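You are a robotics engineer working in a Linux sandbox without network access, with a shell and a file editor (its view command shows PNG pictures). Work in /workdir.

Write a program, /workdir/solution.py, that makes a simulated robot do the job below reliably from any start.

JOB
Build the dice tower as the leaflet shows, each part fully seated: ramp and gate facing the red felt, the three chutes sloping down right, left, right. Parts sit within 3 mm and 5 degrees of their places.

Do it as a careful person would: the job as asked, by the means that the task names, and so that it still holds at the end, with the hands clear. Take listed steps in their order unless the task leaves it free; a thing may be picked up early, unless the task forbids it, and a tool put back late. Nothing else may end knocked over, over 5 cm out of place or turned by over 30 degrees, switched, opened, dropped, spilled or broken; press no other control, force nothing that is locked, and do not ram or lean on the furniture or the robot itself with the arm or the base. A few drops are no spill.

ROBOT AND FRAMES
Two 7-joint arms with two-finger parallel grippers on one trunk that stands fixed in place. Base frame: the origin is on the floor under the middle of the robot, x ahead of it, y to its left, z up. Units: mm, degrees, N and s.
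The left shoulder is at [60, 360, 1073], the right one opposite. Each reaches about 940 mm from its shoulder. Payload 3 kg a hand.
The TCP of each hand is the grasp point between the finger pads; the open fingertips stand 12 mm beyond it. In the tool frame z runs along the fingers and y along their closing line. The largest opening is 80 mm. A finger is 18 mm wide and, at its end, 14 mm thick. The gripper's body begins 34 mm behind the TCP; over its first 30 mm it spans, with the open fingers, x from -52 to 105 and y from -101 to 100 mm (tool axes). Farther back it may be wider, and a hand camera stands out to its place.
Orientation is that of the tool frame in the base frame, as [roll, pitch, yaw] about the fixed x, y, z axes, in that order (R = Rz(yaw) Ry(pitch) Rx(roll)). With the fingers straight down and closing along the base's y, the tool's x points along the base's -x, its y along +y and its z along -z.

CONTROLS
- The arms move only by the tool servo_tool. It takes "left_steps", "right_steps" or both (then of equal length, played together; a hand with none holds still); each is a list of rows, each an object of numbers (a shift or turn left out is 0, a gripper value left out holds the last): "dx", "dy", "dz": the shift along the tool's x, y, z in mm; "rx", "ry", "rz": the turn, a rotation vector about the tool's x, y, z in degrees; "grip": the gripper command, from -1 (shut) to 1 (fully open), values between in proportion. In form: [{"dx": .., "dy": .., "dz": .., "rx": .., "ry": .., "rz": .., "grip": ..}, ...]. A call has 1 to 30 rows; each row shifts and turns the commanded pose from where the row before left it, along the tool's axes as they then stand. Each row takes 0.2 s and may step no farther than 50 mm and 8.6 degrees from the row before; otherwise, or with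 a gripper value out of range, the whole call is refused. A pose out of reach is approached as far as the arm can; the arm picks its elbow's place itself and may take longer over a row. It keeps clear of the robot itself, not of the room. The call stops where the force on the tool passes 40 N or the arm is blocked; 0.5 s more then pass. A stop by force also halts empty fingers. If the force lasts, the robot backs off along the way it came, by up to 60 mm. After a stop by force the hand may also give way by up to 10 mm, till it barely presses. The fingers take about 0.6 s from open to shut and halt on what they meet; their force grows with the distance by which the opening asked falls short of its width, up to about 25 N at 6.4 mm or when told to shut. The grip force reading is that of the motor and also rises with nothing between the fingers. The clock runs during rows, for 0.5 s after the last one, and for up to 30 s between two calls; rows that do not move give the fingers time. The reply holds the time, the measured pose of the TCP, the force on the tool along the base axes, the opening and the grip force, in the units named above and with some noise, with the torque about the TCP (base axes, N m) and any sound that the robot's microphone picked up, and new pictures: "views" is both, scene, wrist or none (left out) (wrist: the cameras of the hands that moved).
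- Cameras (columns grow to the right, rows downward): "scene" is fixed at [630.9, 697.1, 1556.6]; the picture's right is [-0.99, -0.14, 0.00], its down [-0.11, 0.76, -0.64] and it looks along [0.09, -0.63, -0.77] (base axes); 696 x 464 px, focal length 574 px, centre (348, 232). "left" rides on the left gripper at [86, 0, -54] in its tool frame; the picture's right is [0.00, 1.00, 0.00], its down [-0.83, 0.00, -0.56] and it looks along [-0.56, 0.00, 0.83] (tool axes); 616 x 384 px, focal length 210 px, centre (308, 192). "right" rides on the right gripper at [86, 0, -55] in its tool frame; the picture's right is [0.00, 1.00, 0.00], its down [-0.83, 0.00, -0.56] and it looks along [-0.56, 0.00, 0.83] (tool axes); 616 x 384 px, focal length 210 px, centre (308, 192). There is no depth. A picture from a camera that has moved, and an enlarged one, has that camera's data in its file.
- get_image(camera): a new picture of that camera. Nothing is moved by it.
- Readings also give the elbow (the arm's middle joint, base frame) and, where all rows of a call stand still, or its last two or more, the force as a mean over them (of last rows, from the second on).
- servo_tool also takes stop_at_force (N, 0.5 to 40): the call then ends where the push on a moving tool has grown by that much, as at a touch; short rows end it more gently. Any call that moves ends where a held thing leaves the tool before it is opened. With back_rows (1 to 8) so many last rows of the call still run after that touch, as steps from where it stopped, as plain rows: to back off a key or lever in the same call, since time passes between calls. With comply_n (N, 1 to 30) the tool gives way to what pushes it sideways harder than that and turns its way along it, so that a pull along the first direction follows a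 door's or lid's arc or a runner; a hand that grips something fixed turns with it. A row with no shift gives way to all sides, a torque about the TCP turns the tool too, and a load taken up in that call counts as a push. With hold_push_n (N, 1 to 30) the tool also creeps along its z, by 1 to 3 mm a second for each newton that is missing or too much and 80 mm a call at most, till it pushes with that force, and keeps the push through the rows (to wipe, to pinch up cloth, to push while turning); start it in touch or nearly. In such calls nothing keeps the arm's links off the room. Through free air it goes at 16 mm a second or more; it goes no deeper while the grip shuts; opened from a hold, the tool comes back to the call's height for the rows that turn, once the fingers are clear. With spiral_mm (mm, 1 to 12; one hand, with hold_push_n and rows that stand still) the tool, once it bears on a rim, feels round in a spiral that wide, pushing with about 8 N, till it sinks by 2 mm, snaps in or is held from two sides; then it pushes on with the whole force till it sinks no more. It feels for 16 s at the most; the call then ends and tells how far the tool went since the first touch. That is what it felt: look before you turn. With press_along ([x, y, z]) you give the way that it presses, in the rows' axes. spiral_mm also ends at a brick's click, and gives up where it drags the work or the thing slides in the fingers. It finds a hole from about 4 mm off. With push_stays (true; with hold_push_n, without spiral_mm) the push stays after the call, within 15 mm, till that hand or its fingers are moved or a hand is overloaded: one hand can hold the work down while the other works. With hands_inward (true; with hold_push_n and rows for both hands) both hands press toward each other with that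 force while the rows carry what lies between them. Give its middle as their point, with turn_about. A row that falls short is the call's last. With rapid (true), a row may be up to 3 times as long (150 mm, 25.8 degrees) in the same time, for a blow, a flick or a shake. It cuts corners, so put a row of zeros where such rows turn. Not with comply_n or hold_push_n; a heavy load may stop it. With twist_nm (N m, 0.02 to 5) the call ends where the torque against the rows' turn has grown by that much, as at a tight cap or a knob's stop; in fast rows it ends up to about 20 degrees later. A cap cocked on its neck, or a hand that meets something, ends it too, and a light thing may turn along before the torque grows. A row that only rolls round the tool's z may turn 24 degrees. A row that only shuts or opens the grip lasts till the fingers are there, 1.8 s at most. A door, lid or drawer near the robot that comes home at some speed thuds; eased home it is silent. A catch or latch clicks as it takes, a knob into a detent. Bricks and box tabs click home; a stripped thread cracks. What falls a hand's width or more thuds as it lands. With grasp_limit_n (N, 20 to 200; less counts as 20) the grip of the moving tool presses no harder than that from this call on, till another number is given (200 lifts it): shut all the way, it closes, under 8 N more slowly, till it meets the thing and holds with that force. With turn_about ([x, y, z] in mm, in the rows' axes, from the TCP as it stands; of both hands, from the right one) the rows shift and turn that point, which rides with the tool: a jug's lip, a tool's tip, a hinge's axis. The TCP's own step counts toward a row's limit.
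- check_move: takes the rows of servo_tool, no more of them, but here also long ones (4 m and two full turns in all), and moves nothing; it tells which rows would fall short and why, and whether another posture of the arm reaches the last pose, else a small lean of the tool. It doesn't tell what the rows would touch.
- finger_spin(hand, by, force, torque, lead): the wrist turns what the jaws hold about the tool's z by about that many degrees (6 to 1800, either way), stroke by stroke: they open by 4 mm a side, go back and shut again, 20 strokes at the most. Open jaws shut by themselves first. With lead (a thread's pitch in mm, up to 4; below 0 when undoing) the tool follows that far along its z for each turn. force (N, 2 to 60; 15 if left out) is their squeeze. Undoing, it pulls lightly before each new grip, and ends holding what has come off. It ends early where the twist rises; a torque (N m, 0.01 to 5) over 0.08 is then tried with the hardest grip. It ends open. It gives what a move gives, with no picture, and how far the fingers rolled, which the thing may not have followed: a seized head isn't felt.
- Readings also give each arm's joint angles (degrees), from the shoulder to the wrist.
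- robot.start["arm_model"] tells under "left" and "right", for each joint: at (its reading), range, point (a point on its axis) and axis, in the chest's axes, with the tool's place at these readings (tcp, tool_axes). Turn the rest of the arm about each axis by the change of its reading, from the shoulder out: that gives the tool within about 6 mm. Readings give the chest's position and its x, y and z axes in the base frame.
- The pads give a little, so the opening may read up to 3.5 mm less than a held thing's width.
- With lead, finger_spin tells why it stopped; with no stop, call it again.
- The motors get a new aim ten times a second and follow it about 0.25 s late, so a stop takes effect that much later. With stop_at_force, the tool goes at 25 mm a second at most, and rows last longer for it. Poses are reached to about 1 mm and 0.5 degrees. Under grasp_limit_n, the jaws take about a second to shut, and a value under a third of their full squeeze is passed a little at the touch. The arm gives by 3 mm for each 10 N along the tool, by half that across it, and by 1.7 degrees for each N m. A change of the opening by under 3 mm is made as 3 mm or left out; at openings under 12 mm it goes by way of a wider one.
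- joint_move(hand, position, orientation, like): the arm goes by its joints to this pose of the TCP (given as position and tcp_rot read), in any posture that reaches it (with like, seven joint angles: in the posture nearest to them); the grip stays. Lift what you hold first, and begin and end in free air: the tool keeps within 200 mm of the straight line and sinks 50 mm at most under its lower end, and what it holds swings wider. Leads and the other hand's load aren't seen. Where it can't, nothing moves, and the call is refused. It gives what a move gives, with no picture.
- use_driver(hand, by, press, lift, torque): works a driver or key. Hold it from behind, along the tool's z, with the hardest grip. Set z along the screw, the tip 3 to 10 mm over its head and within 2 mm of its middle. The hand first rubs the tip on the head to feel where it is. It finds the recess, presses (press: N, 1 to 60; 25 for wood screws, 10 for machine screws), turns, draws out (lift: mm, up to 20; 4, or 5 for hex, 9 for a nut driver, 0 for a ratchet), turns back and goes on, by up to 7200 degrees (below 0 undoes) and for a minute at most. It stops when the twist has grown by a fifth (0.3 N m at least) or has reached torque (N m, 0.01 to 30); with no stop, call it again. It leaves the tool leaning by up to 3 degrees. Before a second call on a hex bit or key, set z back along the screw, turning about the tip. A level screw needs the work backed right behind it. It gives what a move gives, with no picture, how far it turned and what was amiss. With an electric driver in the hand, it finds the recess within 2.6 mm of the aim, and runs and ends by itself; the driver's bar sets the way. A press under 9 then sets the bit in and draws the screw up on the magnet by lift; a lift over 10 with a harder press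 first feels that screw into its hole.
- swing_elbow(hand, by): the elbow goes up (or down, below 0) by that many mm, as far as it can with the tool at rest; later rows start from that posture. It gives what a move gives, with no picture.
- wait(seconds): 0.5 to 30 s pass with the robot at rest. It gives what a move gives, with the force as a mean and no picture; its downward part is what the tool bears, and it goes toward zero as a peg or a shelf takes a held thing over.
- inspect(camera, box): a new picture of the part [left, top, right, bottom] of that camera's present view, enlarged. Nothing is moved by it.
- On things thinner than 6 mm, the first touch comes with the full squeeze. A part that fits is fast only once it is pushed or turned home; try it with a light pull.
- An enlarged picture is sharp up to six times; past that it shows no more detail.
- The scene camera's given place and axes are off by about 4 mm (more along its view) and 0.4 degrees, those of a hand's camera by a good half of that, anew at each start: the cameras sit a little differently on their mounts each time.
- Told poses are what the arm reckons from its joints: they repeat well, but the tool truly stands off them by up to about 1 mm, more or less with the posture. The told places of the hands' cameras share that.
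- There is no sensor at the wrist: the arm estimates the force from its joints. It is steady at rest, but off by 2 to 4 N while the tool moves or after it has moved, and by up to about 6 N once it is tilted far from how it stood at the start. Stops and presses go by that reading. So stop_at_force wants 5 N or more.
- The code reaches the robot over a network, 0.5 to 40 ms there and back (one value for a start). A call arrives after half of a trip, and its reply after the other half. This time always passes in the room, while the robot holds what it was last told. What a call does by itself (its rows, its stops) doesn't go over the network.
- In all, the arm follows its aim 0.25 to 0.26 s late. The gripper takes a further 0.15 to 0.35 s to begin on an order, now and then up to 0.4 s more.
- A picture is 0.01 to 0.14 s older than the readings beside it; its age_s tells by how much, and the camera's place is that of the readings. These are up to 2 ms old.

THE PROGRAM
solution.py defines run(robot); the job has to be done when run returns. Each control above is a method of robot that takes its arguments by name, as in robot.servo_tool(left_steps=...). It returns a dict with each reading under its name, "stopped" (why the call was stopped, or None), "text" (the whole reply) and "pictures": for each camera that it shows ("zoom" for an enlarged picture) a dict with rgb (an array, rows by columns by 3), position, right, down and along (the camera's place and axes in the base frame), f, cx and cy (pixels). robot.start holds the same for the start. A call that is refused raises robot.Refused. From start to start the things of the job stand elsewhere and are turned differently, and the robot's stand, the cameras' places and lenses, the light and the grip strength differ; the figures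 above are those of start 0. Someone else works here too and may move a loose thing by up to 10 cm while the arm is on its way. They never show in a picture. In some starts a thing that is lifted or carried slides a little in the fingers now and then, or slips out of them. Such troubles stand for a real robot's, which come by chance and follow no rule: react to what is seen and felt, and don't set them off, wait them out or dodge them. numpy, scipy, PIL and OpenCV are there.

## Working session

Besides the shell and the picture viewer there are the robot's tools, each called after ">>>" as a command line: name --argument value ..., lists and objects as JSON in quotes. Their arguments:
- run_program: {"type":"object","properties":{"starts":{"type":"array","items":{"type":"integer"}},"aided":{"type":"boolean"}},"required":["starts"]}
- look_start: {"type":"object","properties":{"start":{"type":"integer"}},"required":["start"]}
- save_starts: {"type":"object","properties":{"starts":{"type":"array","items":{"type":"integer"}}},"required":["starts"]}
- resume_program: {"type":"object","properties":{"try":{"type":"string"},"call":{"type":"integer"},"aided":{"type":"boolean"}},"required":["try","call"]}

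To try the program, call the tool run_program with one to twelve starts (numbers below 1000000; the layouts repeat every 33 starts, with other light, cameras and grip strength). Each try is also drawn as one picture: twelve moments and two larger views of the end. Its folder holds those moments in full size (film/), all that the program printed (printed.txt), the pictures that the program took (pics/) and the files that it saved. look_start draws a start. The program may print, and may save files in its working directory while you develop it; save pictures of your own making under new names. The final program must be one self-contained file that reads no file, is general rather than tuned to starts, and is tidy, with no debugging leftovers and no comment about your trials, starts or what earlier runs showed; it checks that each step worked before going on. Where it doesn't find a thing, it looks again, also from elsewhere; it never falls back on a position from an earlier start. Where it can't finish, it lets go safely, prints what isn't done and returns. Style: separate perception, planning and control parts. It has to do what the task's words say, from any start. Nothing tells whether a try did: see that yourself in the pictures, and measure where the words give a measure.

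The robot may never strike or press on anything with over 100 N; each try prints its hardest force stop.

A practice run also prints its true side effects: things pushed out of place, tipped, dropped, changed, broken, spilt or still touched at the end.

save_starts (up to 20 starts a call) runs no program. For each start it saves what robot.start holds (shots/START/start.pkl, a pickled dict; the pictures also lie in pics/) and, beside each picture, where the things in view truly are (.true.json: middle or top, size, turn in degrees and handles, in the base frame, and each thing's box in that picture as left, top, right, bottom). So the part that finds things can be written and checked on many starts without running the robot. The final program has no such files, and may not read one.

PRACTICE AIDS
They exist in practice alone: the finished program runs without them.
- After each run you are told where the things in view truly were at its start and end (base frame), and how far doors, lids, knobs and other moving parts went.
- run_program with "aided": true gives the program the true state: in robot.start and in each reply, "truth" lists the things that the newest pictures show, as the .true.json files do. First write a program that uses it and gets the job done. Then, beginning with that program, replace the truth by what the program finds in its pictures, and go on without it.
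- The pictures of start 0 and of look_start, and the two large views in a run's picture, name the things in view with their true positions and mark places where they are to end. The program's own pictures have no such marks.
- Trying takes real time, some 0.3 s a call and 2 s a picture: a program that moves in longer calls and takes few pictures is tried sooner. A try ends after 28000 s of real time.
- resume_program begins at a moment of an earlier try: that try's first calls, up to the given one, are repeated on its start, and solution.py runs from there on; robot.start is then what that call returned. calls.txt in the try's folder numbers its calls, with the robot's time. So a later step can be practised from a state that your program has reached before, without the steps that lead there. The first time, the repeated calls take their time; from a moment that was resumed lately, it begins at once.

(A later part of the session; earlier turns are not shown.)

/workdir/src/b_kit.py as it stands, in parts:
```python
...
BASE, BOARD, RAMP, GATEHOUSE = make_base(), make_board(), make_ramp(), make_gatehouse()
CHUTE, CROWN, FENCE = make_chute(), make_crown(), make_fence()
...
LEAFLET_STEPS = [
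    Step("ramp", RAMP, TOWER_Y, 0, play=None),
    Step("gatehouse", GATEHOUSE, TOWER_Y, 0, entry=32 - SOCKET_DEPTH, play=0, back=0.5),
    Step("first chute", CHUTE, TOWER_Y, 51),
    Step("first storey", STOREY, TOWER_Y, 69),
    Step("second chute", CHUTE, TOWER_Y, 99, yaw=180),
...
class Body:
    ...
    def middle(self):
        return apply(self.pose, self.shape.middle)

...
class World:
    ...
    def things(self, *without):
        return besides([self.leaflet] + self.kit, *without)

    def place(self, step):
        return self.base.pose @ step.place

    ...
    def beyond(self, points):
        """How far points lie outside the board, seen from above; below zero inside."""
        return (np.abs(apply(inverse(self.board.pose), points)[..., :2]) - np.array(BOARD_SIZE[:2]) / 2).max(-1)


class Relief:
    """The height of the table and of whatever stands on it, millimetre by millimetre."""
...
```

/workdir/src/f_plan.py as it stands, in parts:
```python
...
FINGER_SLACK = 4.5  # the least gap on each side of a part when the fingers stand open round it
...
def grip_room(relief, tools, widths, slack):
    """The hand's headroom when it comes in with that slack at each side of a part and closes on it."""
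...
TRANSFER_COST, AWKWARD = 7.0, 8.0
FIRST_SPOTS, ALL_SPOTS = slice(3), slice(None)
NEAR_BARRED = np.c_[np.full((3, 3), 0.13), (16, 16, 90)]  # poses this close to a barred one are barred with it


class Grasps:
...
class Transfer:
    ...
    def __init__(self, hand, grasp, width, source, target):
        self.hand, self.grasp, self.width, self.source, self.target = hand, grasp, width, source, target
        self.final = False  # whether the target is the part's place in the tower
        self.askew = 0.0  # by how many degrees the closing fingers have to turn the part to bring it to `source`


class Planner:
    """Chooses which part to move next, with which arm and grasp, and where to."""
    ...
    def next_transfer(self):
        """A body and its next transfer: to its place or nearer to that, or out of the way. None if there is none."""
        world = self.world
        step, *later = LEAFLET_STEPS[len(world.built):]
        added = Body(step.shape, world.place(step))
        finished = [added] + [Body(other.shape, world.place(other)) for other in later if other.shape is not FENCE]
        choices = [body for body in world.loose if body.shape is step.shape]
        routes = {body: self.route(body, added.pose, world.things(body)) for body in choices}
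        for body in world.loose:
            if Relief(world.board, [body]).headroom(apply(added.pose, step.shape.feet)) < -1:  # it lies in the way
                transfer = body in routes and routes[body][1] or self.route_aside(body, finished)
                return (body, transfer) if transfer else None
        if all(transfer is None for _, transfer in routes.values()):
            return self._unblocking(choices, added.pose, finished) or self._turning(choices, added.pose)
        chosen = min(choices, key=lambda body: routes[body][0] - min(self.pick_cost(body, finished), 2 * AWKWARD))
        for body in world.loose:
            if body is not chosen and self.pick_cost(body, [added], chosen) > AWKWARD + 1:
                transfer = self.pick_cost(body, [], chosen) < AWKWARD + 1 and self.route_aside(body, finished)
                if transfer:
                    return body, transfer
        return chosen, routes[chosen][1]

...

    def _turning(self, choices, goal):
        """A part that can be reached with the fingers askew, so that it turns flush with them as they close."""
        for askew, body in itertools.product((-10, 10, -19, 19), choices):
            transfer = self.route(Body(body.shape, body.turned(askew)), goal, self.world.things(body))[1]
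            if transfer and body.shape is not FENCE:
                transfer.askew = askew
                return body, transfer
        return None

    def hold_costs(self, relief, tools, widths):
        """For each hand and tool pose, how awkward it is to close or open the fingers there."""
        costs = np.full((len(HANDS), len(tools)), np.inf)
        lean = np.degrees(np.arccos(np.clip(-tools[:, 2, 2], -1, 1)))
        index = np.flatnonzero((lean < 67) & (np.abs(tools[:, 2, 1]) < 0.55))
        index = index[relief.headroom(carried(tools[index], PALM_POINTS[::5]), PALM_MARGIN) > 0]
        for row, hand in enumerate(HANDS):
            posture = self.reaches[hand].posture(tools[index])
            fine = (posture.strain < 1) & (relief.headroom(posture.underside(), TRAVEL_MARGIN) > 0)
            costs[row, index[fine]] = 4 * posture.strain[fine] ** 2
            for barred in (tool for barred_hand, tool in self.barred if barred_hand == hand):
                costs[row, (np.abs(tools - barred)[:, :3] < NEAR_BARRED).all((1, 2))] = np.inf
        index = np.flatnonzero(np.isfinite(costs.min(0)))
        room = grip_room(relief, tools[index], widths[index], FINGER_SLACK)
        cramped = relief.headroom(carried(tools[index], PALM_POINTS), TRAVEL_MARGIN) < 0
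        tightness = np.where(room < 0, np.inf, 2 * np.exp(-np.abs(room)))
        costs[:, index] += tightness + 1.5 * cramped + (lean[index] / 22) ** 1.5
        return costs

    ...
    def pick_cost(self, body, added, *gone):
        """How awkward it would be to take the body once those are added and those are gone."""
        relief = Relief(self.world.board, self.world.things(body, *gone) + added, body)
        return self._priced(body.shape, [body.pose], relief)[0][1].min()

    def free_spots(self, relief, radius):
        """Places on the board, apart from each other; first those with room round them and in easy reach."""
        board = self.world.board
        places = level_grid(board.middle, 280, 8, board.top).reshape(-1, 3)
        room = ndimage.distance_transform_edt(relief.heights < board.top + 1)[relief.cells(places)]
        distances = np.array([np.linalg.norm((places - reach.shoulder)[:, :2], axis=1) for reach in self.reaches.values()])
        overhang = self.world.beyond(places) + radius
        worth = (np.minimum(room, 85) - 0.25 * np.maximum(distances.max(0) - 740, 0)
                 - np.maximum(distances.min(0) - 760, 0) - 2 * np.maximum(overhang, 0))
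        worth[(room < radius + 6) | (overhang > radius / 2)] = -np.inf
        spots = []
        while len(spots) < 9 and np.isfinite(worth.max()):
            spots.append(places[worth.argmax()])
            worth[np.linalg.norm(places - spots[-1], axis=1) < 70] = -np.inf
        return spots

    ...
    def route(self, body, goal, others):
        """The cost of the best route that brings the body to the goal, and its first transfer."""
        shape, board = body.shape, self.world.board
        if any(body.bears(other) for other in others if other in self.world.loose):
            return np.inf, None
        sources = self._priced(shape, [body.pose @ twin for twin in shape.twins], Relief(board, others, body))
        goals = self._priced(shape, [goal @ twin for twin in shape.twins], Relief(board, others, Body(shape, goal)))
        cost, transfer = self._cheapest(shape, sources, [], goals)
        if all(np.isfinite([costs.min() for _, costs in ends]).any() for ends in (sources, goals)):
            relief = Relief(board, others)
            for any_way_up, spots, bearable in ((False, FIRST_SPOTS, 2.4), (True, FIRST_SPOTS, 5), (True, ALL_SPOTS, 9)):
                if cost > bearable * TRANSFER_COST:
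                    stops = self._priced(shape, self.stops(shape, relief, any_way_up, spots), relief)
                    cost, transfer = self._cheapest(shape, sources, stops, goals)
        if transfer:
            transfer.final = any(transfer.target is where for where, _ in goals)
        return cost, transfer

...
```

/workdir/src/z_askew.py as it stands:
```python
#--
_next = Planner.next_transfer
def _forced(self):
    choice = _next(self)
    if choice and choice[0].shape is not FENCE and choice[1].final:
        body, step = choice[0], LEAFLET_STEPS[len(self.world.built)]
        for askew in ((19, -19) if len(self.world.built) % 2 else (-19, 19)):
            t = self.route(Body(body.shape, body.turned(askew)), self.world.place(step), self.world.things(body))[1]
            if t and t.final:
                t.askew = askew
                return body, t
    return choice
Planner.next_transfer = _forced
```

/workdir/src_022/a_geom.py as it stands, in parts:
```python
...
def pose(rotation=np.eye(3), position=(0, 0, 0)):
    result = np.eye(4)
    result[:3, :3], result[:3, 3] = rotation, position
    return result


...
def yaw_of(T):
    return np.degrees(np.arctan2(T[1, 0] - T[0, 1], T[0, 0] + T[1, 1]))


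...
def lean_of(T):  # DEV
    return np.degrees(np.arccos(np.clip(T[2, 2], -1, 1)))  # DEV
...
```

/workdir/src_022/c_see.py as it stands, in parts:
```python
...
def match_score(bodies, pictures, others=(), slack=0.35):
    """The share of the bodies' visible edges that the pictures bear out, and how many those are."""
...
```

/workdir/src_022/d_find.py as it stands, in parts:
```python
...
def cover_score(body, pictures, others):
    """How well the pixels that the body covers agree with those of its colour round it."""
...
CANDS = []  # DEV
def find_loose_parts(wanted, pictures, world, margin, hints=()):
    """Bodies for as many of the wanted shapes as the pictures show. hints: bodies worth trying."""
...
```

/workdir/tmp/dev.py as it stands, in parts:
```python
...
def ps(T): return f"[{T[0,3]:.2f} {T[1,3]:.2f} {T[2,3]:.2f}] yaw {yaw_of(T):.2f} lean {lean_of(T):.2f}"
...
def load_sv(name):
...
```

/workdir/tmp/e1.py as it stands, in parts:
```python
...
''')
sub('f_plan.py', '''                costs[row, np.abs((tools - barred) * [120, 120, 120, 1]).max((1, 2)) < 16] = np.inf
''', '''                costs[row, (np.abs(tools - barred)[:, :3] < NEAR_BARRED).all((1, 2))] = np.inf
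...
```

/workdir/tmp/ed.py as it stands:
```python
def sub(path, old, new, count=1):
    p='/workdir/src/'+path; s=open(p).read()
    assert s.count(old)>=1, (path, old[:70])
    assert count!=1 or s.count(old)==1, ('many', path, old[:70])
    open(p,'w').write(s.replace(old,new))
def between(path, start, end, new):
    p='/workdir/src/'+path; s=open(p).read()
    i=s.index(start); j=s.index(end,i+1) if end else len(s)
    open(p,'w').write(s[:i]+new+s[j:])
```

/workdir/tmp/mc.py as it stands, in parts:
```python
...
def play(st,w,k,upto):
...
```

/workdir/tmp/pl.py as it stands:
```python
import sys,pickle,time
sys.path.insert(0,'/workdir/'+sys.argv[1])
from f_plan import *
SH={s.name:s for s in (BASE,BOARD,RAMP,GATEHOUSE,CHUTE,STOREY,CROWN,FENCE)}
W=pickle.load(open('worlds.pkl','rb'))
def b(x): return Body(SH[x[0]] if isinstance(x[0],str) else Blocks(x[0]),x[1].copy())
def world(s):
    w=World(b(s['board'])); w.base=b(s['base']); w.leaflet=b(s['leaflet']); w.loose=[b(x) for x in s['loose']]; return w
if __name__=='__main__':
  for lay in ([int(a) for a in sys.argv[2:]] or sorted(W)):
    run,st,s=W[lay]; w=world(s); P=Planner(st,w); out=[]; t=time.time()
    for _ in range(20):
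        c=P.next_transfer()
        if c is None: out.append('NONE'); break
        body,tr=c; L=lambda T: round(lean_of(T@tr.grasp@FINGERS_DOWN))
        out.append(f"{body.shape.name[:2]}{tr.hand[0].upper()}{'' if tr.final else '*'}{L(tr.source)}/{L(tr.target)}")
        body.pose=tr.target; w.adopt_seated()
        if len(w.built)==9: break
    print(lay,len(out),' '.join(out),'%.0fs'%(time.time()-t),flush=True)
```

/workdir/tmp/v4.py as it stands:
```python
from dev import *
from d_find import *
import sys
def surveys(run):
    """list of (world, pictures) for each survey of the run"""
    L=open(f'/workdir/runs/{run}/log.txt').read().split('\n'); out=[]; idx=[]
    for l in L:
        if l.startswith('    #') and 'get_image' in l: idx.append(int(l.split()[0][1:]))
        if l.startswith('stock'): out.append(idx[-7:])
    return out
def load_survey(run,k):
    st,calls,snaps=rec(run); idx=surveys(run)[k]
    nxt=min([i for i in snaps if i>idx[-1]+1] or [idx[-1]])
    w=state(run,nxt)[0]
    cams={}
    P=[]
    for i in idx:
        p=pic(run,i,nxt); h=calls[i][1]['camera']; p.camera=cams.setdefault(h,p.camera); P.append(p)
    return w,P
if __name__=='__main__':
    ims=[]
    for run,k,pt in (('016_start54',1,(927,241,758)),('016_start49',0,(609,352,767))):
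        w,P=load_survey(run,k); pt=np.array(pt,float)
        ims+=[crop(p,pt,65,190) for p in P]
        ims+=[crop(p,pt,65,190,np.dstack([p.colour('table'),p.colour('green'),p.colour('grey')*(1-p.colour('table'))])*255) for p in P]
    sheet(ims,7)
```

```bash
cd /workdir; cp src_022/b_kit.py src_022/h_job.py src/; rm src/z_askew.py; cd tmp; python - <<'E'
from ed import *
sub('f_plan.py','''        self.askew = 0.0  # by how many degrees the closing fingers have to turn the part to bring it to `source`
''','')
sub('f_plan.py',' or self._turning(choices, added.pose)','')
between('f_plan.py','    def _turning','    def hold_costs','')
sub('f_plan.py','''        distances = np.array([np.linalg.norm((places - reach.shoulder)[:, :2], axis=1) for reach in self.reaches.values()])
        overhang = self.world.beyond(places) + radius
        worth = (np.minimum(room, 85) - 0.25 * np.maximum(distances.max(0) - 740, 0)
                 - np.maximum(distances.min(0) - 760, 0) - 2 * np.maximum(overhang, 0))
''','''        near, far = np.sort([np.hypot(*(places - reach.shoulder).T[:2]) for reach in self.reaches.values()], 0)
        overhang = (self.world.beyond(places) + radius).clip(0)
        worth = np.minimum(room, 85) - 0.25 * (far - 740).clip(0) - (near - 760).clip(0) - 2 * overhang
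''')
sub('f_plan.py','''            for any_way_up, spots, bearable in ((False, FIRST_SPOTS, 2.4), (True, FIRST_SPOTS, 5), (True, ALL_SPOTS, 9)):
''','''            for any_way_up, spots, bearable in SEARCHES:
''')
sub('f_plan.py','''FIRST_SPOTS, ALL_SPOTS = slice(3), slice(None)
''','''FIRST_SPOTS, ALL_SPOTS = slice(3), slice(None)
# Ever wider searches for stops on a route: (any way up, which spots, transfers that are bearable without it).
SEARCHES = [(False, FIRST_SPOTS, 2.4), (True, FIRST_SPOTS, 5), (True, ALL_SPOTS, 9)]
''')
E
diff ../src_022/f_plan.py ../src/f_plan.py | grep -c . ; python p2.py src; cat > pl2.py <<'E'
from mc import *
for key in sorted(W)[int(sys.argv[2])::2]:
    run,st,s=W[key]; t=time.time(); ok,out=play(st,world(s),0,9)
    if not ok or len(out)>9: print(key,ok,*out,'%.0fs'%(time.time()-t),flush=True)
E
python pl2.py src 0 > o1.txt & python pl2.py src 1 > o2.txt; wait; cat o1.txt o2.txt
```

```text
55
(True, ['chL*', 'raL', 'gaR*', 'gaL', 'chL', 'stL', 'chL', 'stL', 'chR*', 'chL', 'crL', 'feL*', 'feL']) 17.724980115890503
0 True raL gaL chL stL chL stL chL crR* crL feL 10s
25 True raL* raL gaR* gaL chL stL chL stL chL crL feL* feR 31s
35 True raL gaR chL stL chL stL chR* chL crR feL 10s
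42 True raL gaR* gaL chL stL chL stL chR crL feR 7s
45 True raL gaR* gaL chL stL chL stL chR crL feL 7s
57 False 12s
60 True raR* raL gaR chL stL chR stL chL crL feL 6s
99 True raL gaL chL stL chL stL chL crR* crL feL 11s
101 True raL gaR chL stL chL stL chR* chL crR feL 11s
1 True raL gaR* gaL chL stL chL stL chR* chL crL feL* feL 18s
23 True raL gaL chL stL chR stL chL crR feR* feR 25s
53 True raL gaR* gaL chL stL chL stL chL crL feL* feR 12s
63 True raL gaL chL stL chL stL chR* chL crR feR 10s
100 True raL gaR* gaL chL stL chL stL chR* chL crL feL* feL 18s
108 True raL gaR* gaL chL stL chL stL chR crL feR 8s
```

```bash
cd /workdir/tmp; grep "found ramp\|^RAMP\|TROUBLE" ../runs/017_start57/log.txt ../runs/02[01]_start90/log.txt | cut -c1-170; python pl.py src_019 57; cat > p4.py <<'E'
from mc import *
for key in (57,90):
    run,st,s=W[key]; w=world(s); P=Planner(st,w); body=next(x for x in w.loose if x.shape is RAMP)
    g=P.grasps[body.shape]; relief=Relief(w.board,w.things(body),body); tools=body.pose@g.poses
    lean=np.degrees(np.arccos(np.clip(-tools[:,2,2],-1,1))); m=(lean<67)&(np.abs(tools[:,2,1])<.55)
    print(key,body.pose.round(2)[:3].tolist(),m.sum(),np.sort(grip_room(relief,tools[m],g.widths[m],FINGER_SLACK))[-3:],P.pick_cost(body,[]),[(o.shape.name,o.middle.round()) for o in w.loose if np.linalg.norm(o.middle-body.middle)<120], P.route(body,w.place(LEAFLET_STEPS[0]),w.things(body))[0])
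E
python p4.py src
```

```text
../runs/017_start57/log.txt: found ramp [569.9 168.5 748.5 y-160.9 l150.4] [0.7]
../runs/017_start57/log.txt:TROUBLE no ramp in sight and in reach
../runs/017_start57/log.txt: found ramp [570.3 166.1 761.8 y49.0 l13.5] [0.8]
../runs/017_start57/log.txt:RAMP ramp [570.3 166.1 761.8 y49.0 l13.5] left final [0.0 10.8 23.29] lean 12 20 yaw -40 180
../runs/020_start90/log.txt:TROUBLE the base is not in sight
../runs/020_start90/log.txt: found ramp [570.4 166.0 762.2 y48.7 l13.7] [0.81]
../runs/020_start90/log.txt:RAMP ramp [570.4 166.0 762.2 y48.7 l13.7] left final [0.0 10.8 23.29] lean 12 20 yaw -40 179
../runs/021_start90/log.txt: found ramp [570.1 165.5 761.6 y49.2 l13.3] [0.81]
../runs/021_start90/log.txt:RAMP ramp [570.1 165.5 761.6 y49.2 l13.3] left final [0.0 10.8 23.29] lean 12 20 yaw -39 180
../runs/021_start90/log.txt:TROUBLE the crown has been moved
57 1 NONE 3s
57 [[-0.64, -0.72, -0.29, 574.52], [-0.76, 0.51, 0.4, 162.04], [-0.14, 0.47, -0.87, 762.44]] 150 [1.22692318 1.86706    1.86706   ] 2.1715858912361448 [('ramp', array([570., 168., 749.]))] inf
90 [[0.64, -0.74, -0.23, 573.76], [0.76, 0.65, 0.02, 165.21], [0.14, -0.19, 0.97, 746.02]] 156 [12.76540951 13.51736662 13.51736662] 0.5938751616453601 [('ramp', array([570., 165., 762.]))] 13.025392055511475
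```

```bash
cd /workdir/tmp; cat mksv.py | head -30; ls sv | tr '\n' ' ' | cut -c1-1500
```

```text
from v4 import *
import os,json
def pack_body(x): return None if x is None else (getattr(x.shape,'name',None) or x.shape.blocks,x.pose)
for run in sys.argv[1:]:
    start=int(run.split('start')[1])
    st,calls,snaps=rec(run)
    L=open(f'/workdir/runs/{run}/log.txt').read().split('\n')
    stocks=[l for l in L if l.startswith('stock')]
    for k,idx in enumerate(surveys(run)):
        nb=int(stocks[k].split()[1])
        if nb==9: continue
        nxt=min([i for i in snaps if i>idx[-1]+1] or [idx[-1]])
        s=snaps[nxt]
        if s['base'] is None: continue
        pics=[dict(hand=calls[i][1]['camera'],data=list(calls[i][2]['pictures'].values())[0],tool=snaps[i]['arms'][calls[i][1]['camera']]['tool'],opening=snaps[i]['arms'][calls[i][1]['camera']]['opening']) for i in idx]
        truth=None
        if k==0:
            truth={}
            for f in glob.glob(f'/workdir/shots/{start%33}/pics/*.true.json'):
                for t in json.load(open(f))['things']: truth[(t['name'],tuple(t['centre']))]=t
            truth=[t for t in truth.values() if 'base' not in t['name'] and 'board' not in t['name']]
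        pickle.dump(dict(snap=s,pics=pics,truth=truth),open(f'sv/{run}_{k}.pkl','wb'))
014_start0_0.pkl 014_start0_1.pkl 014_start1_0.pkl 014_start1_1.pkl 014_start1_2.pkl 014_start1_3.pkl 014_start1_4.pkl 014_start1_5.pkl 014_start23_0.pkl 014_start23_1.pkl 014_start25_0.pkl 014_start25_1.pkl 014_start31_0.pkl 014_start31_1.pkl 014_start31_2.pkl 014_start31_3.pkl 015_start35_0.pkl 015_start35_1.pkl 015_start37_0.pkl 015_start38_0.pkl 015_start39_0.pkl 015_start40_0.pkl 015_start40_1.pkl 015_start41_0.pkl 015_start42_0.pkl 015_start43_0.pkl 015_start43_1.pkl 015_start43_2.pkl 015_start43_3.pkl 016_start45_0.pkl 016_start46_0.pkl 016_start47_0.pkl 016_start47_1.pkl 016_start48_0.pkl 016_start48_1.pkl 016_start49_0.pkl 016_start49_1.pkl 016_start49_2.pkl 016_start50_0.pkl 016_start51_0.pkl 016_start52_0.pkl 016_start52_1.pkl 016_start52_2.pkl 016_start53_0.pkl 016_start53_1.pkl 016_start53_2.pkl 016_start54_0.pkl 016_start54_1.pkl 016_start54_2.pkl 016_start54_3.pkl 016_start54_4.pkl 016_start54_5.pkl 017_start55_0.pkl 017_start55_1.pkl 017_start57_0.pkl 017_start57_1.pkl 017_start59_0.pkl 017_start59_1.pkl 017_start59_2.pkl 017_start60_0.pkl 017_start61_0.pkl 017_start62_0.pkl 017_start62_1.pkl 017_start63_0.pkl 017_start65_0.pkl 
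```

```bash
cd /workdir/tmp; python mksv.py 021_start90 022_start100 022_start101 022_start105 022_start107 022_start109 2>&1 | tail -3; cat > p5.py <<'E'
from dev import *
from d_find import *
for name in sys.argv[1:]:
    w,P,truth=load_sv(name); w.loose=[]
    found=find_loose_parts([RAMP,CHUTE,CHUTE,CHUTE],P,w,120)
    print(name,[ps(b.pose) for b in found if b.shape is RAMP])
    for sc,b in sorted(CANDS,key=lambda c:-c[0]):
        if b.shape is RAMP and sc>.45: print('  %.2f'%sc,b.middle.round(),'yaw %.0f lean %.0f'%(yaw_of(b.pose),lean_of(b.pose)),np.round(match_score([b],P,w.tower),2),round(float(cover_score(b,P,w.tower)),2))
E
python p5.py 017_start57_0 017_start57_1 021_start90_0 | grep -v "^ *$" | cut -c1-120 | awk '/^0/{n=0} n++<6'
```

```text
017_start57_0 ['[574.52 162.04 762.44] yaw -160.89 lean 150.41']
  0.68 [570. 168. 749.] yaw -161 lean 150 [  0.57 529.82] 0.82
  0.54 [613. -62. 763.] yaw -88 lean 2 [3.7000e-01 7.2175e+02] 0.68
  0.54 [570. 166. 762.] yaw -130 lean 12 [3.5000e-01 5.0661e+02] 0.68
  0.53 [ 744. -170.  761.] yaw -86 lean 6 [3.6000e-01 9.5161e+02] 0.66
  0.51 [613. -63. 762.] yaw 3 lean 3 [3.9000e-01 6.9237e+02] 0.58
017_start57_1 ['[574.12 165.79 746.55] yaw 49.33 lean 13.33']
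  0.82 [570. 166. 762.] yaw 49 lean 13 [7.2000e-01 8.1991e+02] 0.88
  0.59 [ 749. -170.  760.] yaw 173 lean 12 [3.7000e-01 5.9866e+02] 0.76
  0.58 [571. 167. 764.] yaw 139 lean 12 [3.5000e-01 8.4695e+02] 0.77
  0.58 [571. 166. 762.] yaw 139 lean 17 [3.4000e-01 8.6117e+02] 0.78
  0.58 [564. 171. 768.] yaw -126 lean 77 [4.4000e-01 6.6664e+02] 0.7
021_start90_0 ['[573.76 165.21 746.02] yaw 49.23 lean 13.34']
  0.83 [570. 165. 762.] yaw 49 lean 13 [  0.74 522.96] 0.89
  0.55 [611. -61. 758.] yaw -90 lean 6 [3.4000e-01 6.7915e+02] 0.71
  0.54 [ 743. -170.  762.] yaw -86 lean 6 [3.9000e-01 9.4121e+02] 0.66
  0.53 [618. -73. 772.] yaw 95 lean 103 [3.5000e-01 5.5936e+02] 0.72
  0.52 [617. -61. 771.] yaw 97 lean 100 [3.0000e-01 5.3899e+02] 0.76
```

```bash
cd /workdir; ls; ls src tmp | head -100; wc -l src/*; cat tmp/mk.sh; cat tmp/clean.py
```

```text
pics
runs
shots
solution.py
src
src_016
src_017
src_019
src_022
start0
tmp
src:
a_geom.py
b_kit.py
c_see.py
d_find.py
e_arm.py
f_plan.py
g_act.py
h_job.py
head.txt
z_dev.py
z_fault.py

tmp:
E.pkl
R.pkl
build.py
cal0.pkl
cal1.pkl
cal25.pkl
clean.py
clean_019.py
col.pkl
col.py
dev.py
dg.py
dg2.py
e1.py
e2.py
e3.py
e4.py
e5.py
ed.py
f1.py
f2.py
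f3.py
fk.py
g.py
g1.py
g2.py
g3.py
g4.py
g5.py
gate.pkl
h1.py
h1_0.pkl
h1_1.pkl
h2.py
h3.py
hand.pkl
hl.sh
lg.sh
lib0.py
lo.py
m.png
m0.png
m1.png
m2.png
mc.py
mk.sh
mkhand.py
mksv.py
mkw.py
mkw2.py
mont.py
o1.txt
o2.txt
ok.py
p1.py
p2.py
p3.py
p4.py
p5.py
pl.py
pl2.py
replay.py
rp
shapefit.py
sheet.py
sm.sh
survey.py
sv
t1.py
t2.py
t3.py
t4.py
t5.py
t6.py
t7.py
t8.py
t9.py
tr.py
truth.py
u1.py
u2.py
u3.py
u4.py
u4_0.pkl
u4_1.pkl
u5.py
    94 src/a_geom.py
   385 src/b_kit.py
   288 src/c_see.py
   360 src/d_find.py
   102 src/e_arm.py
   283 src/f_plan.py
   127 src/g_act.py
   371 src/h_job.py
     6 src/head.txt
    37 src/z_dev.py
    36 src/z_fault.py
  2089 total
cd /workdir/src; python3 ../tmp/build.py a_geom.py b_kit.py c_see.py d_find.py e_arm.py f_plan.py g_act.py h_job.py z_dev.py; cd ..; python3 -c "import solution" && wc -l solution.py
import re
out=''
for f in 'a_geom b_kit c_see d_find e_arm f_plan g_act h_job'.split():
    s=open(f'/workdir/src/{f}.py').read()
    out+=s.split('#--\n',1)[1] if '#--\n' in s else s
lines=[l for l in out.split('\n') if not l.endswith('# DEV') and not re.match(r'\s*log\(',l)]
out=re.sub(r'\n{4,}','\n\n\n','\n'.join(lines))
open('/workdir/solution.py','w').write(open('/workdir/src/head.txt').read()+out)
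```

```bash
cd /workdir; cat src/d_find.py
```

```text
from c_see import *
#--


# ======================================================================================
# Perception: telling look-alike poses apart
# ======================================================================================

def cover_score(body, pictures, others):
    """How well the pixels that the body covers agree with those of its colour round it."""
    both = either = 0.0
    for picture in pictures:
        pixels = picture.project(apply(body.pose, body.shape.corners))
        low, high = np.maximum(pixels.min(0) - 3, 3), np.minimum(pixels.max(0) + 3, picture.size - 4)
        if (high - low).min() < 8:
            continue
        pixels = np.stack(np.meshgrid(*np.linspace(low, high, 28).T), -1)
        suits = sample(picture.colour(body.shape.colour) * (1 - picture.colour("table")), pixels).ravel()
        rays = picture.rays(pixels).reshape(-1, 3)
        depth = body.cast(picture.origin, rays)[0]
        seen = picture.sees(picture.origin + rays * np.minimum(depth, 1000)[:, None], others)
        both += (suits * np.isfinite(depth))[seen].sum()
        either += np.maximum(suits, np.isfinite(depth))[seen].sum()
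    return both / max(either, 1.0)


def is_missing(body, pictures, others):
    """Whether the pictures plainly show something else where the body should be."""
    points, suits = apply(body.pose, body.shape.core), []
    for picture in pictures:
        colours = np.max([picture.colour(name) for name in set(body.shape.paint)], 0)
        suits += list(sample(colours, picture.project(points)[None])[0, picture.sees(points, besides(others, body))])
    if len(suits) > 80 and np.mean(suits) < 0.65: log("  missing?", body.shape.name, len(suits), np.mean(suits))  # DEV
    return len(suits) > 80 and np.mean(suits) < 0.45


def look_alikes(shape):
    """The turns that leave a part's outline much the same but not the part; first of all, no turn."""
    if shape is FENCE:
        return [np.eye(4), shift(z=shape.size[2]) @ turn("x", 180)]
    return [turn("z", yaw) for yaw in range(0, 360, 90 if shape in (CHUTE, GATEHOUSE) else 360)]


def likenesses(body, pictures, others):
    """From 0 to 1, how well the pictures bear out each look-alike of the body."""
    others = besides(others, body)
    ways = [Body(body.shape, body.pose @ way) for way in look_alikes(body.shape)]
    shares, counts = np.transpose([match_score([way], pictures, others) for way in ways])
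    edges = 0.35 + (shares - 0.35) * counts / max(counts.mean(), 1)
    covers = [cover_score(way, pictures, others) for way in ways]
    if body.shape.colour == "grey":  # the table that shows through an opening is grey as well
        covers = max(covers)
    return (edges + covers) / 2


def take_likeliest(body, pictures, others):
    """Turns the body to the look-alike that all looks so far bear out best. Returns its likeness in these pictures."""
    scores = likenesses(body, pictures, others)
    support = body.support + scores
    best = support.argmax()
    log("  ways", body.shape.name, scores - scores.max(), (support - support.max()) * 10) if len(scores) > 1 and len(pictures) == 1 else None  # DEV
    body.pose, body.support = body.pose @ look_alikes(body.shape)[best], np.roll(support, -best)
    return scores[best]


def is_plain(body):
    """Whether the looks so far leave no doubt which way round the body lies."""
    return np.all(body.support[0] - body.support[1:] > 0.015)


# ======================================================================================
# Perception: finding the board, the base and the leaflet
# ======================================================================================

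def level_grid(middle, half, cell, z):
    axes = [m + np.arange(-h, h + cell / 2, cell) for m, h in zip(middle[:2], np.broadcast_to(half, 2))]
    return np.stack(np.meshgrid(*axes, [z], indexing="ij"), -1)[:, :, 0]


def balance_on_room(picture):
    """First guess at a camera's colour cast: the room is nearly grey."""
    red, blue, _ = picture.chroma()
    plain = np.abs(red + blue) < 0.25
    if plain.any():
        picture.camera.cast = np.array([np.median(red[plain]), np.median(blue[plain])]) - ROOM_CHROMA


def balance_on_board(pictures, world):
    """Takes the cameras' colour casts from the mat, and the table's colour from round it."""
    grid = level_grid(world.board.middle, 340, 6, world.board.top)
    beyond = world.beyond(grid)
    for camera in {picture.camera for picture in pictures}:
        mat, table = [], []
        for picture in (picture for picture in pictures if picture.camera is camera):
            pixels = picture.project(grid)
            chroma, seen = sample(np.dstack(picture.chroma()[:2]), pixels), picture.contains(pixels)
            mat.append(chroma[seen & (beyond < -10) & (sample(picture.colour("green"), pixels) > 0.3)])
            table.append(chroma[seen & (np.abs(beyond - 32) < 18) & (sample(picture.colour("grey"), pixels) > 0.3)])
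        if min(sum(map(len, mat)), sum(map(len, table))) > 100:
            camera.cast = np.median(np.vstack(mat), 0) - MAT_CHROMA
            camera.table = np.median(np.vstack(table), 0)


def find_patch(pictures, colour, size, middle, half, heights, cell):
    """Pose of the level rectangle of that size which best explains that colour in the pictures, or None."""
    offsets = level_grid((0, 0), cell * (np.hypot(*size) // (2 * cell) + 1), cell, 0)[..., :2]
    stamps = {yaw: np.clip((size / 2 - np.abs(offsets @ turn("z", yaw)[:2, :2])).min(-1) / cell + 0.5, 0, 1)
              for yaw in range(0, 180, 4)}
    best_score, best = 0.0, None
    for z in heights:
        grid = level_grid(middle, half, cell, z)
        votes = np.zeros(grid.shape[:2], np.float32)
        for picture in pictures:
            pixels, depth = picture.project(grid), np.maximum(apply(inverse(picture.pose), grid)[..., 2], 50)
            area = max(picture.origin[2] - z, 0) * picture.focal ** 2 / depth ** 3
            votes += (sample(picture.colour(colour), pixels) - 0.35) * area * picture.contains(pixels)
        for yaw, stamp in stamps.items():
            scores = cv2.filter2D(votes, -1, stamp, borderType=cv2.BORDER_CONSTANT)
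            if scores.max() > best_score:
                best_score, best = scores.max(), shift(*grid.reshape(-1, 3)[scores.argmax()]) @ turn("z", yaw)
    return best


def find_board_roughly(pictures):
    where = find_patch(pictures, "green", BOARD.size[:2], (750, 0), (450, 700), range(600, 900, 15), 12)
    return None if where is None else Body(BOARD, where)


def find_board(pictures, world):
    """Sharpens what is known of the board's place."""
    board = world.board
    where = find_patch(pictures, "green", BOARD.size[:2], board.middle, 350, board.top + np.arange(-25, 26, 5), 6)
    board.pose = board.pose if where is None else where
    fit([board], pictures, world.tower, doubt(10, (0.1, 0.1, 4)), (8, 4, 2, 1))
    board.pose = levelled(board.pose)


def find_felt(pictures, board):
    return find_patch(pictures, "red", FELT.size[:2], board.middle, 280, [board.top + FLOOR], 4)


def find_base(pictures, world):
    """The likeliest pose of the base, near where it was last seen or else by its felt, and how well it shows."""
    def tried(where):
        built = [Body(step.shape, where @ step.place) for step in LEAFLET_STEPS[:len(world.built)]]
        tower = [Body(BASE, where)] + built
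        return fit(tower, pictures, (), doubt((8, 8, 4), (0.3, 0.3, 8)), (6, 3, 1.5, 0.8)), tower[0].pose

    found = [tried(levelled(world.base.pose))] if world.base else []
    felt = find_felt(pictures, world.board)
    if felt is not None:
        found += [tried(felt @ turn("z", yaw) @ shift(0, -FELT.middle[1], -FLOOR)) for yaw in (0, 180)]
    log(" base", np.array([f[0] for f in found]))
    return max(found, key=lambda pair: pair[0], default=(0.0, None))


def find_base_again(pictures, world):
    """Moves the base and what stands on it to where the pictures show them. Returns whether they do."""
    score, where = find_base(pictures, world)
    if score > 0.35:
        move_together(world.tower[::-1], where)
    return score > 0.35


def find_leaflet(pictures, board):
    """The leaflet: the leaning plane behind the board on which the pictures agree."""
    grid = board.middle + np.stack(np.mgrid[130:430:4, -360:360:4, 10:300:4], -1).reshape(75, -1, 3)
    total, squares, views = np.zeros((3, *grid.shape[:2]), np.float32)
    for picture in pictures:
        tone, pixels = picture.tone.mean(2), picture.project(grid)
        detail = np.tanh((cv2.GaussianBlur(tone, (0, 0), 1.2) - cv2.GaussianBlur(tone, (0, 0), 5)) / 0.06)
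        seen = picture.contains(pixels) * sample(ndimage.minimum_filter(picture.unblocked(), 11), pixels)
        value = sample(detail, pixels) * seen
        total, squares, views = total + value, squares + value ** 2, views + seen
    agreeing = ((total ** 2 - squares) / np.maximum(views * (views - 1), 6)).ravel()
    points = grid.reshape(-1, 3)[np.argsort(-agreeing)[:6000]]
    planes = []
    for yaw, lean in itertools.product(np.arange(-30, 31, 1.5), range(14, 41, 2)):
        frame = shift(*board.middle) @ turn("z", yaw) @ turn("y", lean)
        votes = np.bincount((apply(inverse(frame), points)[:, 0] / 3).astype(int).clip(0))
        votes = np.convolve(votes, [1, 2, 1], "same") * (np.arange(len(votes)) > 30)
        planes.append((votes.max(), frame @ shift(3 * votes.argmax() + 1.5)))
    frame = max(planes, key=lambda plane: plane[0])[1]
    local = apply(inverse(frame), points)
    right, left = np.percentile(local[np.abs(local[:, 0]) < 4, 1], (3, 97))
    foot = (board.top - frame[2, 3]) / frame[2, 2] - 10
    return Body(Blocks([box((-4, 4), (right - 55, left + 55), (z, z + 8)) for z in foot + np.arange(0, 340, 8)]), frame)


# ======================================================================================
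# Perception: finding the parts
# ======================================================================================

class Evidence:
    """How surely the cells of a space hold each part colour, or an edge: it must show so from all sides."""

    CELL, KINDS = 3.0, ("orange", "purple", "grey", "edge")

    def __init__(self, pictures, world, middle, half, top):
        self.relief, self.level = Relief(world.board, world.tower), world.board.top
        self.low = np.r_[middle[:2] - half, self.level - 15]
        axes = [np.arange(low, high, self.CELL) for low, high in zip(self.low, np.r_[middle[:2] + half, top])]
        grid = np.stack(np.meshgrid(*axes, indexing="ij"), -1).reshape(len(axes[0]), -1, 3)
        sums, views = np.zeros((*grid.shape[:2], 4), np.float32), np.zeros(grid.shape[:2], np.float32)
        for picture in pictures:
            pixels, telling = picture.project(grid), self._telling(picture, world.tower)
            telling = sample(telling, pixels) * picture.contains(pixels)
            sums += sample(self._votes(picture), pixels) * telling[..., None]
            views += telling
        shares = (sums / np.maximum(views, 3)[..., None]).clip(0, 1).reshape(*map(len, axes), 4)
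        self.cells = {name: np.pad(shares[1:-1, 1:-1, 1:-1, k], 1) for k, name in enumerate(self.KINDS)}

    @staticmethod
    def _telling(picture, known):
        """1 for the pixels that show neither the hand nor one of the known bodies."""
        telling = picture.unblocked()
        for body in known:
            telling *= 1 - picture.outline([body]) * np.max([picture.colour(name) for name in set(body.shape.paint)], 0)
        return telling

    def _votes(self, picture):
        empty = np.maximum(picture.colour("green"), picture.colour("table"))
        votes = [1.3 * picture.colour(name) * (1 - empty) - 0.3 - 2.5 * empty for name in self.KINDS[:3]]
        contrast = sum(cv2.Sobel(picture.tone, -1, *way) ** 2 for way in ((1, 0), (0, 1))).sum(2)
        edge = cv2.dilate(contrast / (contrast + 0.2) * picture.colour("grey"), np.ones((3, 3)))
        return np.dstack(votes + [1.6 * edge - 0.6])

    def at(self, kind, points):
        cells = self.cells[kind]
        index = ((points - self.low) / self.CELL + 0.5).astype(int).clip(0, np.array(cells.shape) - 1)
        return cells[index[..., 0], index[..., 1], index[..., 2]]

    def spots(self, shape):
        """Where, seen from above, something like the shape stands."""
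        depth = ndimage.gaussian_filter(self.cells[shape.colour].sum(2).clip(0, 8) * self.CELL, 16 / self.CELL)
        if shape.colour != "grey":
            return self.low[:2] + self.CELL * np.argwhere((depth == ndimage.maximum_filter(depth, 11)) & (depth > 2))
        edges = ndimage.gaussian_filter(self.cells["edge"][:, :, 10:].max(2), 16 / self.CELL)
        likely = ((depth > 2) | (edges > 0.3))[::2, ::2]
        places, suits = self.low[:2] + 2 * self.CELL * np.argwhere(likely), np.zeros(likely.shape)
        suits[likely] = np.max([self.weigh(shape, turn("z", yaw)[:3, :3], places)[0] for yaw in range(0, 90, 15)], 0)
        return self.low[:2] + 2 * self.CELL * np.argwhere((suits == ndimage.maximum_filter(suits, 9)) & (suits > 0.2))

    def weigh(self, shape, rotations, places):
        """Sets the shape down with its middle over each place. Returns how well it suits, and its middles."""
        def placed(points):
            return (points - shape.middle) @ np.swapaxes(rotations, -1, -2) + middles[..., None, :]

        middles = np.concatenate([places, np.zeros_like(places[..., :1])], -1)
        middles[..., 2] = -self.relief.headroom(placed(shape.feet))
        core, halo = placed(shape.core), placed(shape.halo)
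        suits = self.at(shape.colour, core).mean(-1) - self.at(shape.colour, halo).mean(-1)
        if shape.colour == "grey":
            edges = placed(shape.edges[::len(shape.edges) // 150])
            upper = edges[..., 2] > middles[..., 2:]
            rims = (self.at("edge", edges) * upper).sum(-1) / upper.sum(-1) - self.at("edge", halo).mean(-1)
            suits = 0.6 * (suits + rims)
        return suits, middles

    def climb(self, shape, spot, rest):
        """A few poses near that spot and that way up which suit the evidence, each with its merit."""
        random = np.random.default_rng(0)
        rotations = np.array([(turn("z", yaw) @ rest)[:3, :3] for yaw in range(0, 360, 30)])
        places, level = np.tile(spot, (len(rotations), 1)), self.level + apply(rest, shape.middle)[2]
        for step, spread in enumerate(np.geomspace(9, 1, 14)):
            scatter = random.normal(0, spread, (len(places), 20, 5)) * (np.arange(20) > 0)[:, None]
            scatter[..., 2:4] *= random.random((len(places), 20, 1)) < 0.4
            turns = Rotation.from_rotvec(scatter[..., 2:].reshape(-1, 3), degrees=True).as_matrix()
            tried = turns.reshape(-1, 20, 3, 3) @ rotations[:, None]
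            suits, middles = self.weigh(shape, tried, places[:, None] + scatter[..., :2])
            merit = suits - 0.2 * np.tanh((middles[..., 2] - level).clip(0) / 8)
            rows = np.argsort(-merit.max(1))[:max(14 - 2 * step, 5)]
            best = rows, merit.argmax(1)[rows]
            rotations, middles, merit = tried[best], middles[best], merit[best]
            places = middles[:, :2]
        return [(value, pose(rotation, middle - rotation @ shape.middle))
                for value, rotation, middle in zip(merit, rotations, middles)]

    def guesses(self, shape, spot):
        """The likeliest poses of the shape near that spot; an upright one is given the lead."""
        found = [(merit + 0.1 * (rest[2, 2] > 0.9), where) for rest in shape.rests()
                 for merit, where in self.climb(shape, spot, rest)]
        found.sort(key=lambda guess: -guess[0])
        poses = []
        for merit, where in found:
            if merit > max(0.35, found[0][0] - 0.22) and not any(same_outside(shape, where, other) for other in poses):
                poses.append(where)
        return poses[:6]


def same_outside(shape, first, second):
    """Whether the shape fills about the same space at both poses, the same way up."""
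    corners = apply(inverse(first) @ second, shape.corners)
    return first[:3, 2] @ second[:3, 2] > 0.95 and shape.hull.outside(corners).max() < 6


def overlap(first, second):
    return (first.shape.hull.outside(apply(inverse(first.pose) @ second.pose, second.shape.core)) < 0).mean()


CANDS = []  # DEV
def find_loose_parts(wanted, pictures, world, margin, hints=()):
    """Bodies for as many of the wanted shapes as the pictures show. hints: bodies worth trying."""
    board = world.board
    spaces = [(board.middle, np.abs(board.pose[:2, :3]) @ BOARD_SIZE / 2 + margin, board.top + 90)]
    spaces += [(body.middle, 85, world.height + 70) for body in world.built[1:2]]
    guesses = []
    for space in spaces:
        evidence = Evidence(pictures, world, *space)
        guesses += [Body(shape, where) for shape in dict.fromkeys(wanted)
                    for spot in evidence.spots(shape) for where in evidence.guesses(shape, spot)]
    candidates = []
    for body in guesses + list(hints):
        fit([body], pictures, world.tower, doubt(5, 8), (3.5, 1.5))
        candidates.append((take_likeliest(body, pictures, world.tower) + 0.02 * body.pose[2, 2], body))
    found, missing = [], list(wanted)
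    CANDS[:] = candidates  # DEV
    for score, body in sorted(candidates, key=lambda candidate: -candidate[0]):
        if score > 0.42 and body.shape in missing and all(overlap(other, body) < 0.15 for other in found):
            missing.remove(body.shape)
            found.append(body)
    for body in found:
        body.support = 0.0
        fit([body], pictures, world.tower + found, doubt(2, 4), (1.5, 0.8))
        take_likeliest(body, pictures, world.tower + found)
        log(" found", body.shape.name, body, body.support)
    return found


def find_in_hand(body, picture, others):
    """Fits a held part to the picture: it may have slid or swung between the pads. Returns whether it shows."""
    tool, believed = picture.tool, body.pose
    pads, down = tool @ shift(z=PAD_MIDDLE), tool[:3, 3] - drawn_out(tool, 1)[:3, 3]
    prior = doubt((5, 1.5, 5), (0.6, 9, 0.6), tool[:3, :3])
    poses, scores = [], []
    for swing, slide in [(0, 0)] + list(itertools.product((0, -14, 14, -28, 28, -45, 45), (0, 7, 14, 21))):
        body.pose = pads @ turn("y", swing) @ inverse(pads) @ shift(*slide * down) @ believed
        fit([body], [picture], others, prior, (4, 2, 1, 0.4) if poses else (3, 1, 0.4))
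        poses.append(body.pose)
        scores.append((*match_score([body], [picture], others, 0.5), cover_score(body, [picture], others)))
        if scores[0][0] > 0.6 and np.all(np.less(gap(poses[0], believed), 2.5)):
            break
    shares, counts, covers = np.transpose(scores)
    unmoved = np.arange(len(poses)) == 0
    best = np.argmax(1.5 * (shares - 0.3) * counts / max(counts.mean(), 1) + covers + 0.1 * unmoved)
    body.pose = poses[best] if shares[best] > 0.42 else believed
    log("  in hand", shares[best], covers[best], len(poses), twist_between(inverse(tool) @ believed, inverse(tool) @ poses[best]) * [1, 1, 1, 57.3, 57.3, 57.3])
    return shares[best] > 0.42


def find_tower_again(world, picture):
    """Fits the base and what stands on it, as one, to a close picture. Returns whether they show."""
    tower, believed = world.tower, levelled(world.tower[0].pose)
    move_together(tower, believed)
    fit(tower, [picture], world.loose, doubt((3, 3, 1), (0.2, 0.2, 2)), (3.5, 1.2, 0.5, 0.4))
    shows = match_score(tower, [picture], world.loose, 0.7)[0] > 0.36
    log("  tower", match_score(tower, [picture], world.loose, 0.7)[0], twist_between(believed, tower[0].pose) * [1, 1, 1, 57.3, 57.3, 57.3])
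    if not shows:
        move_together(tower, believed)
    return shows
```

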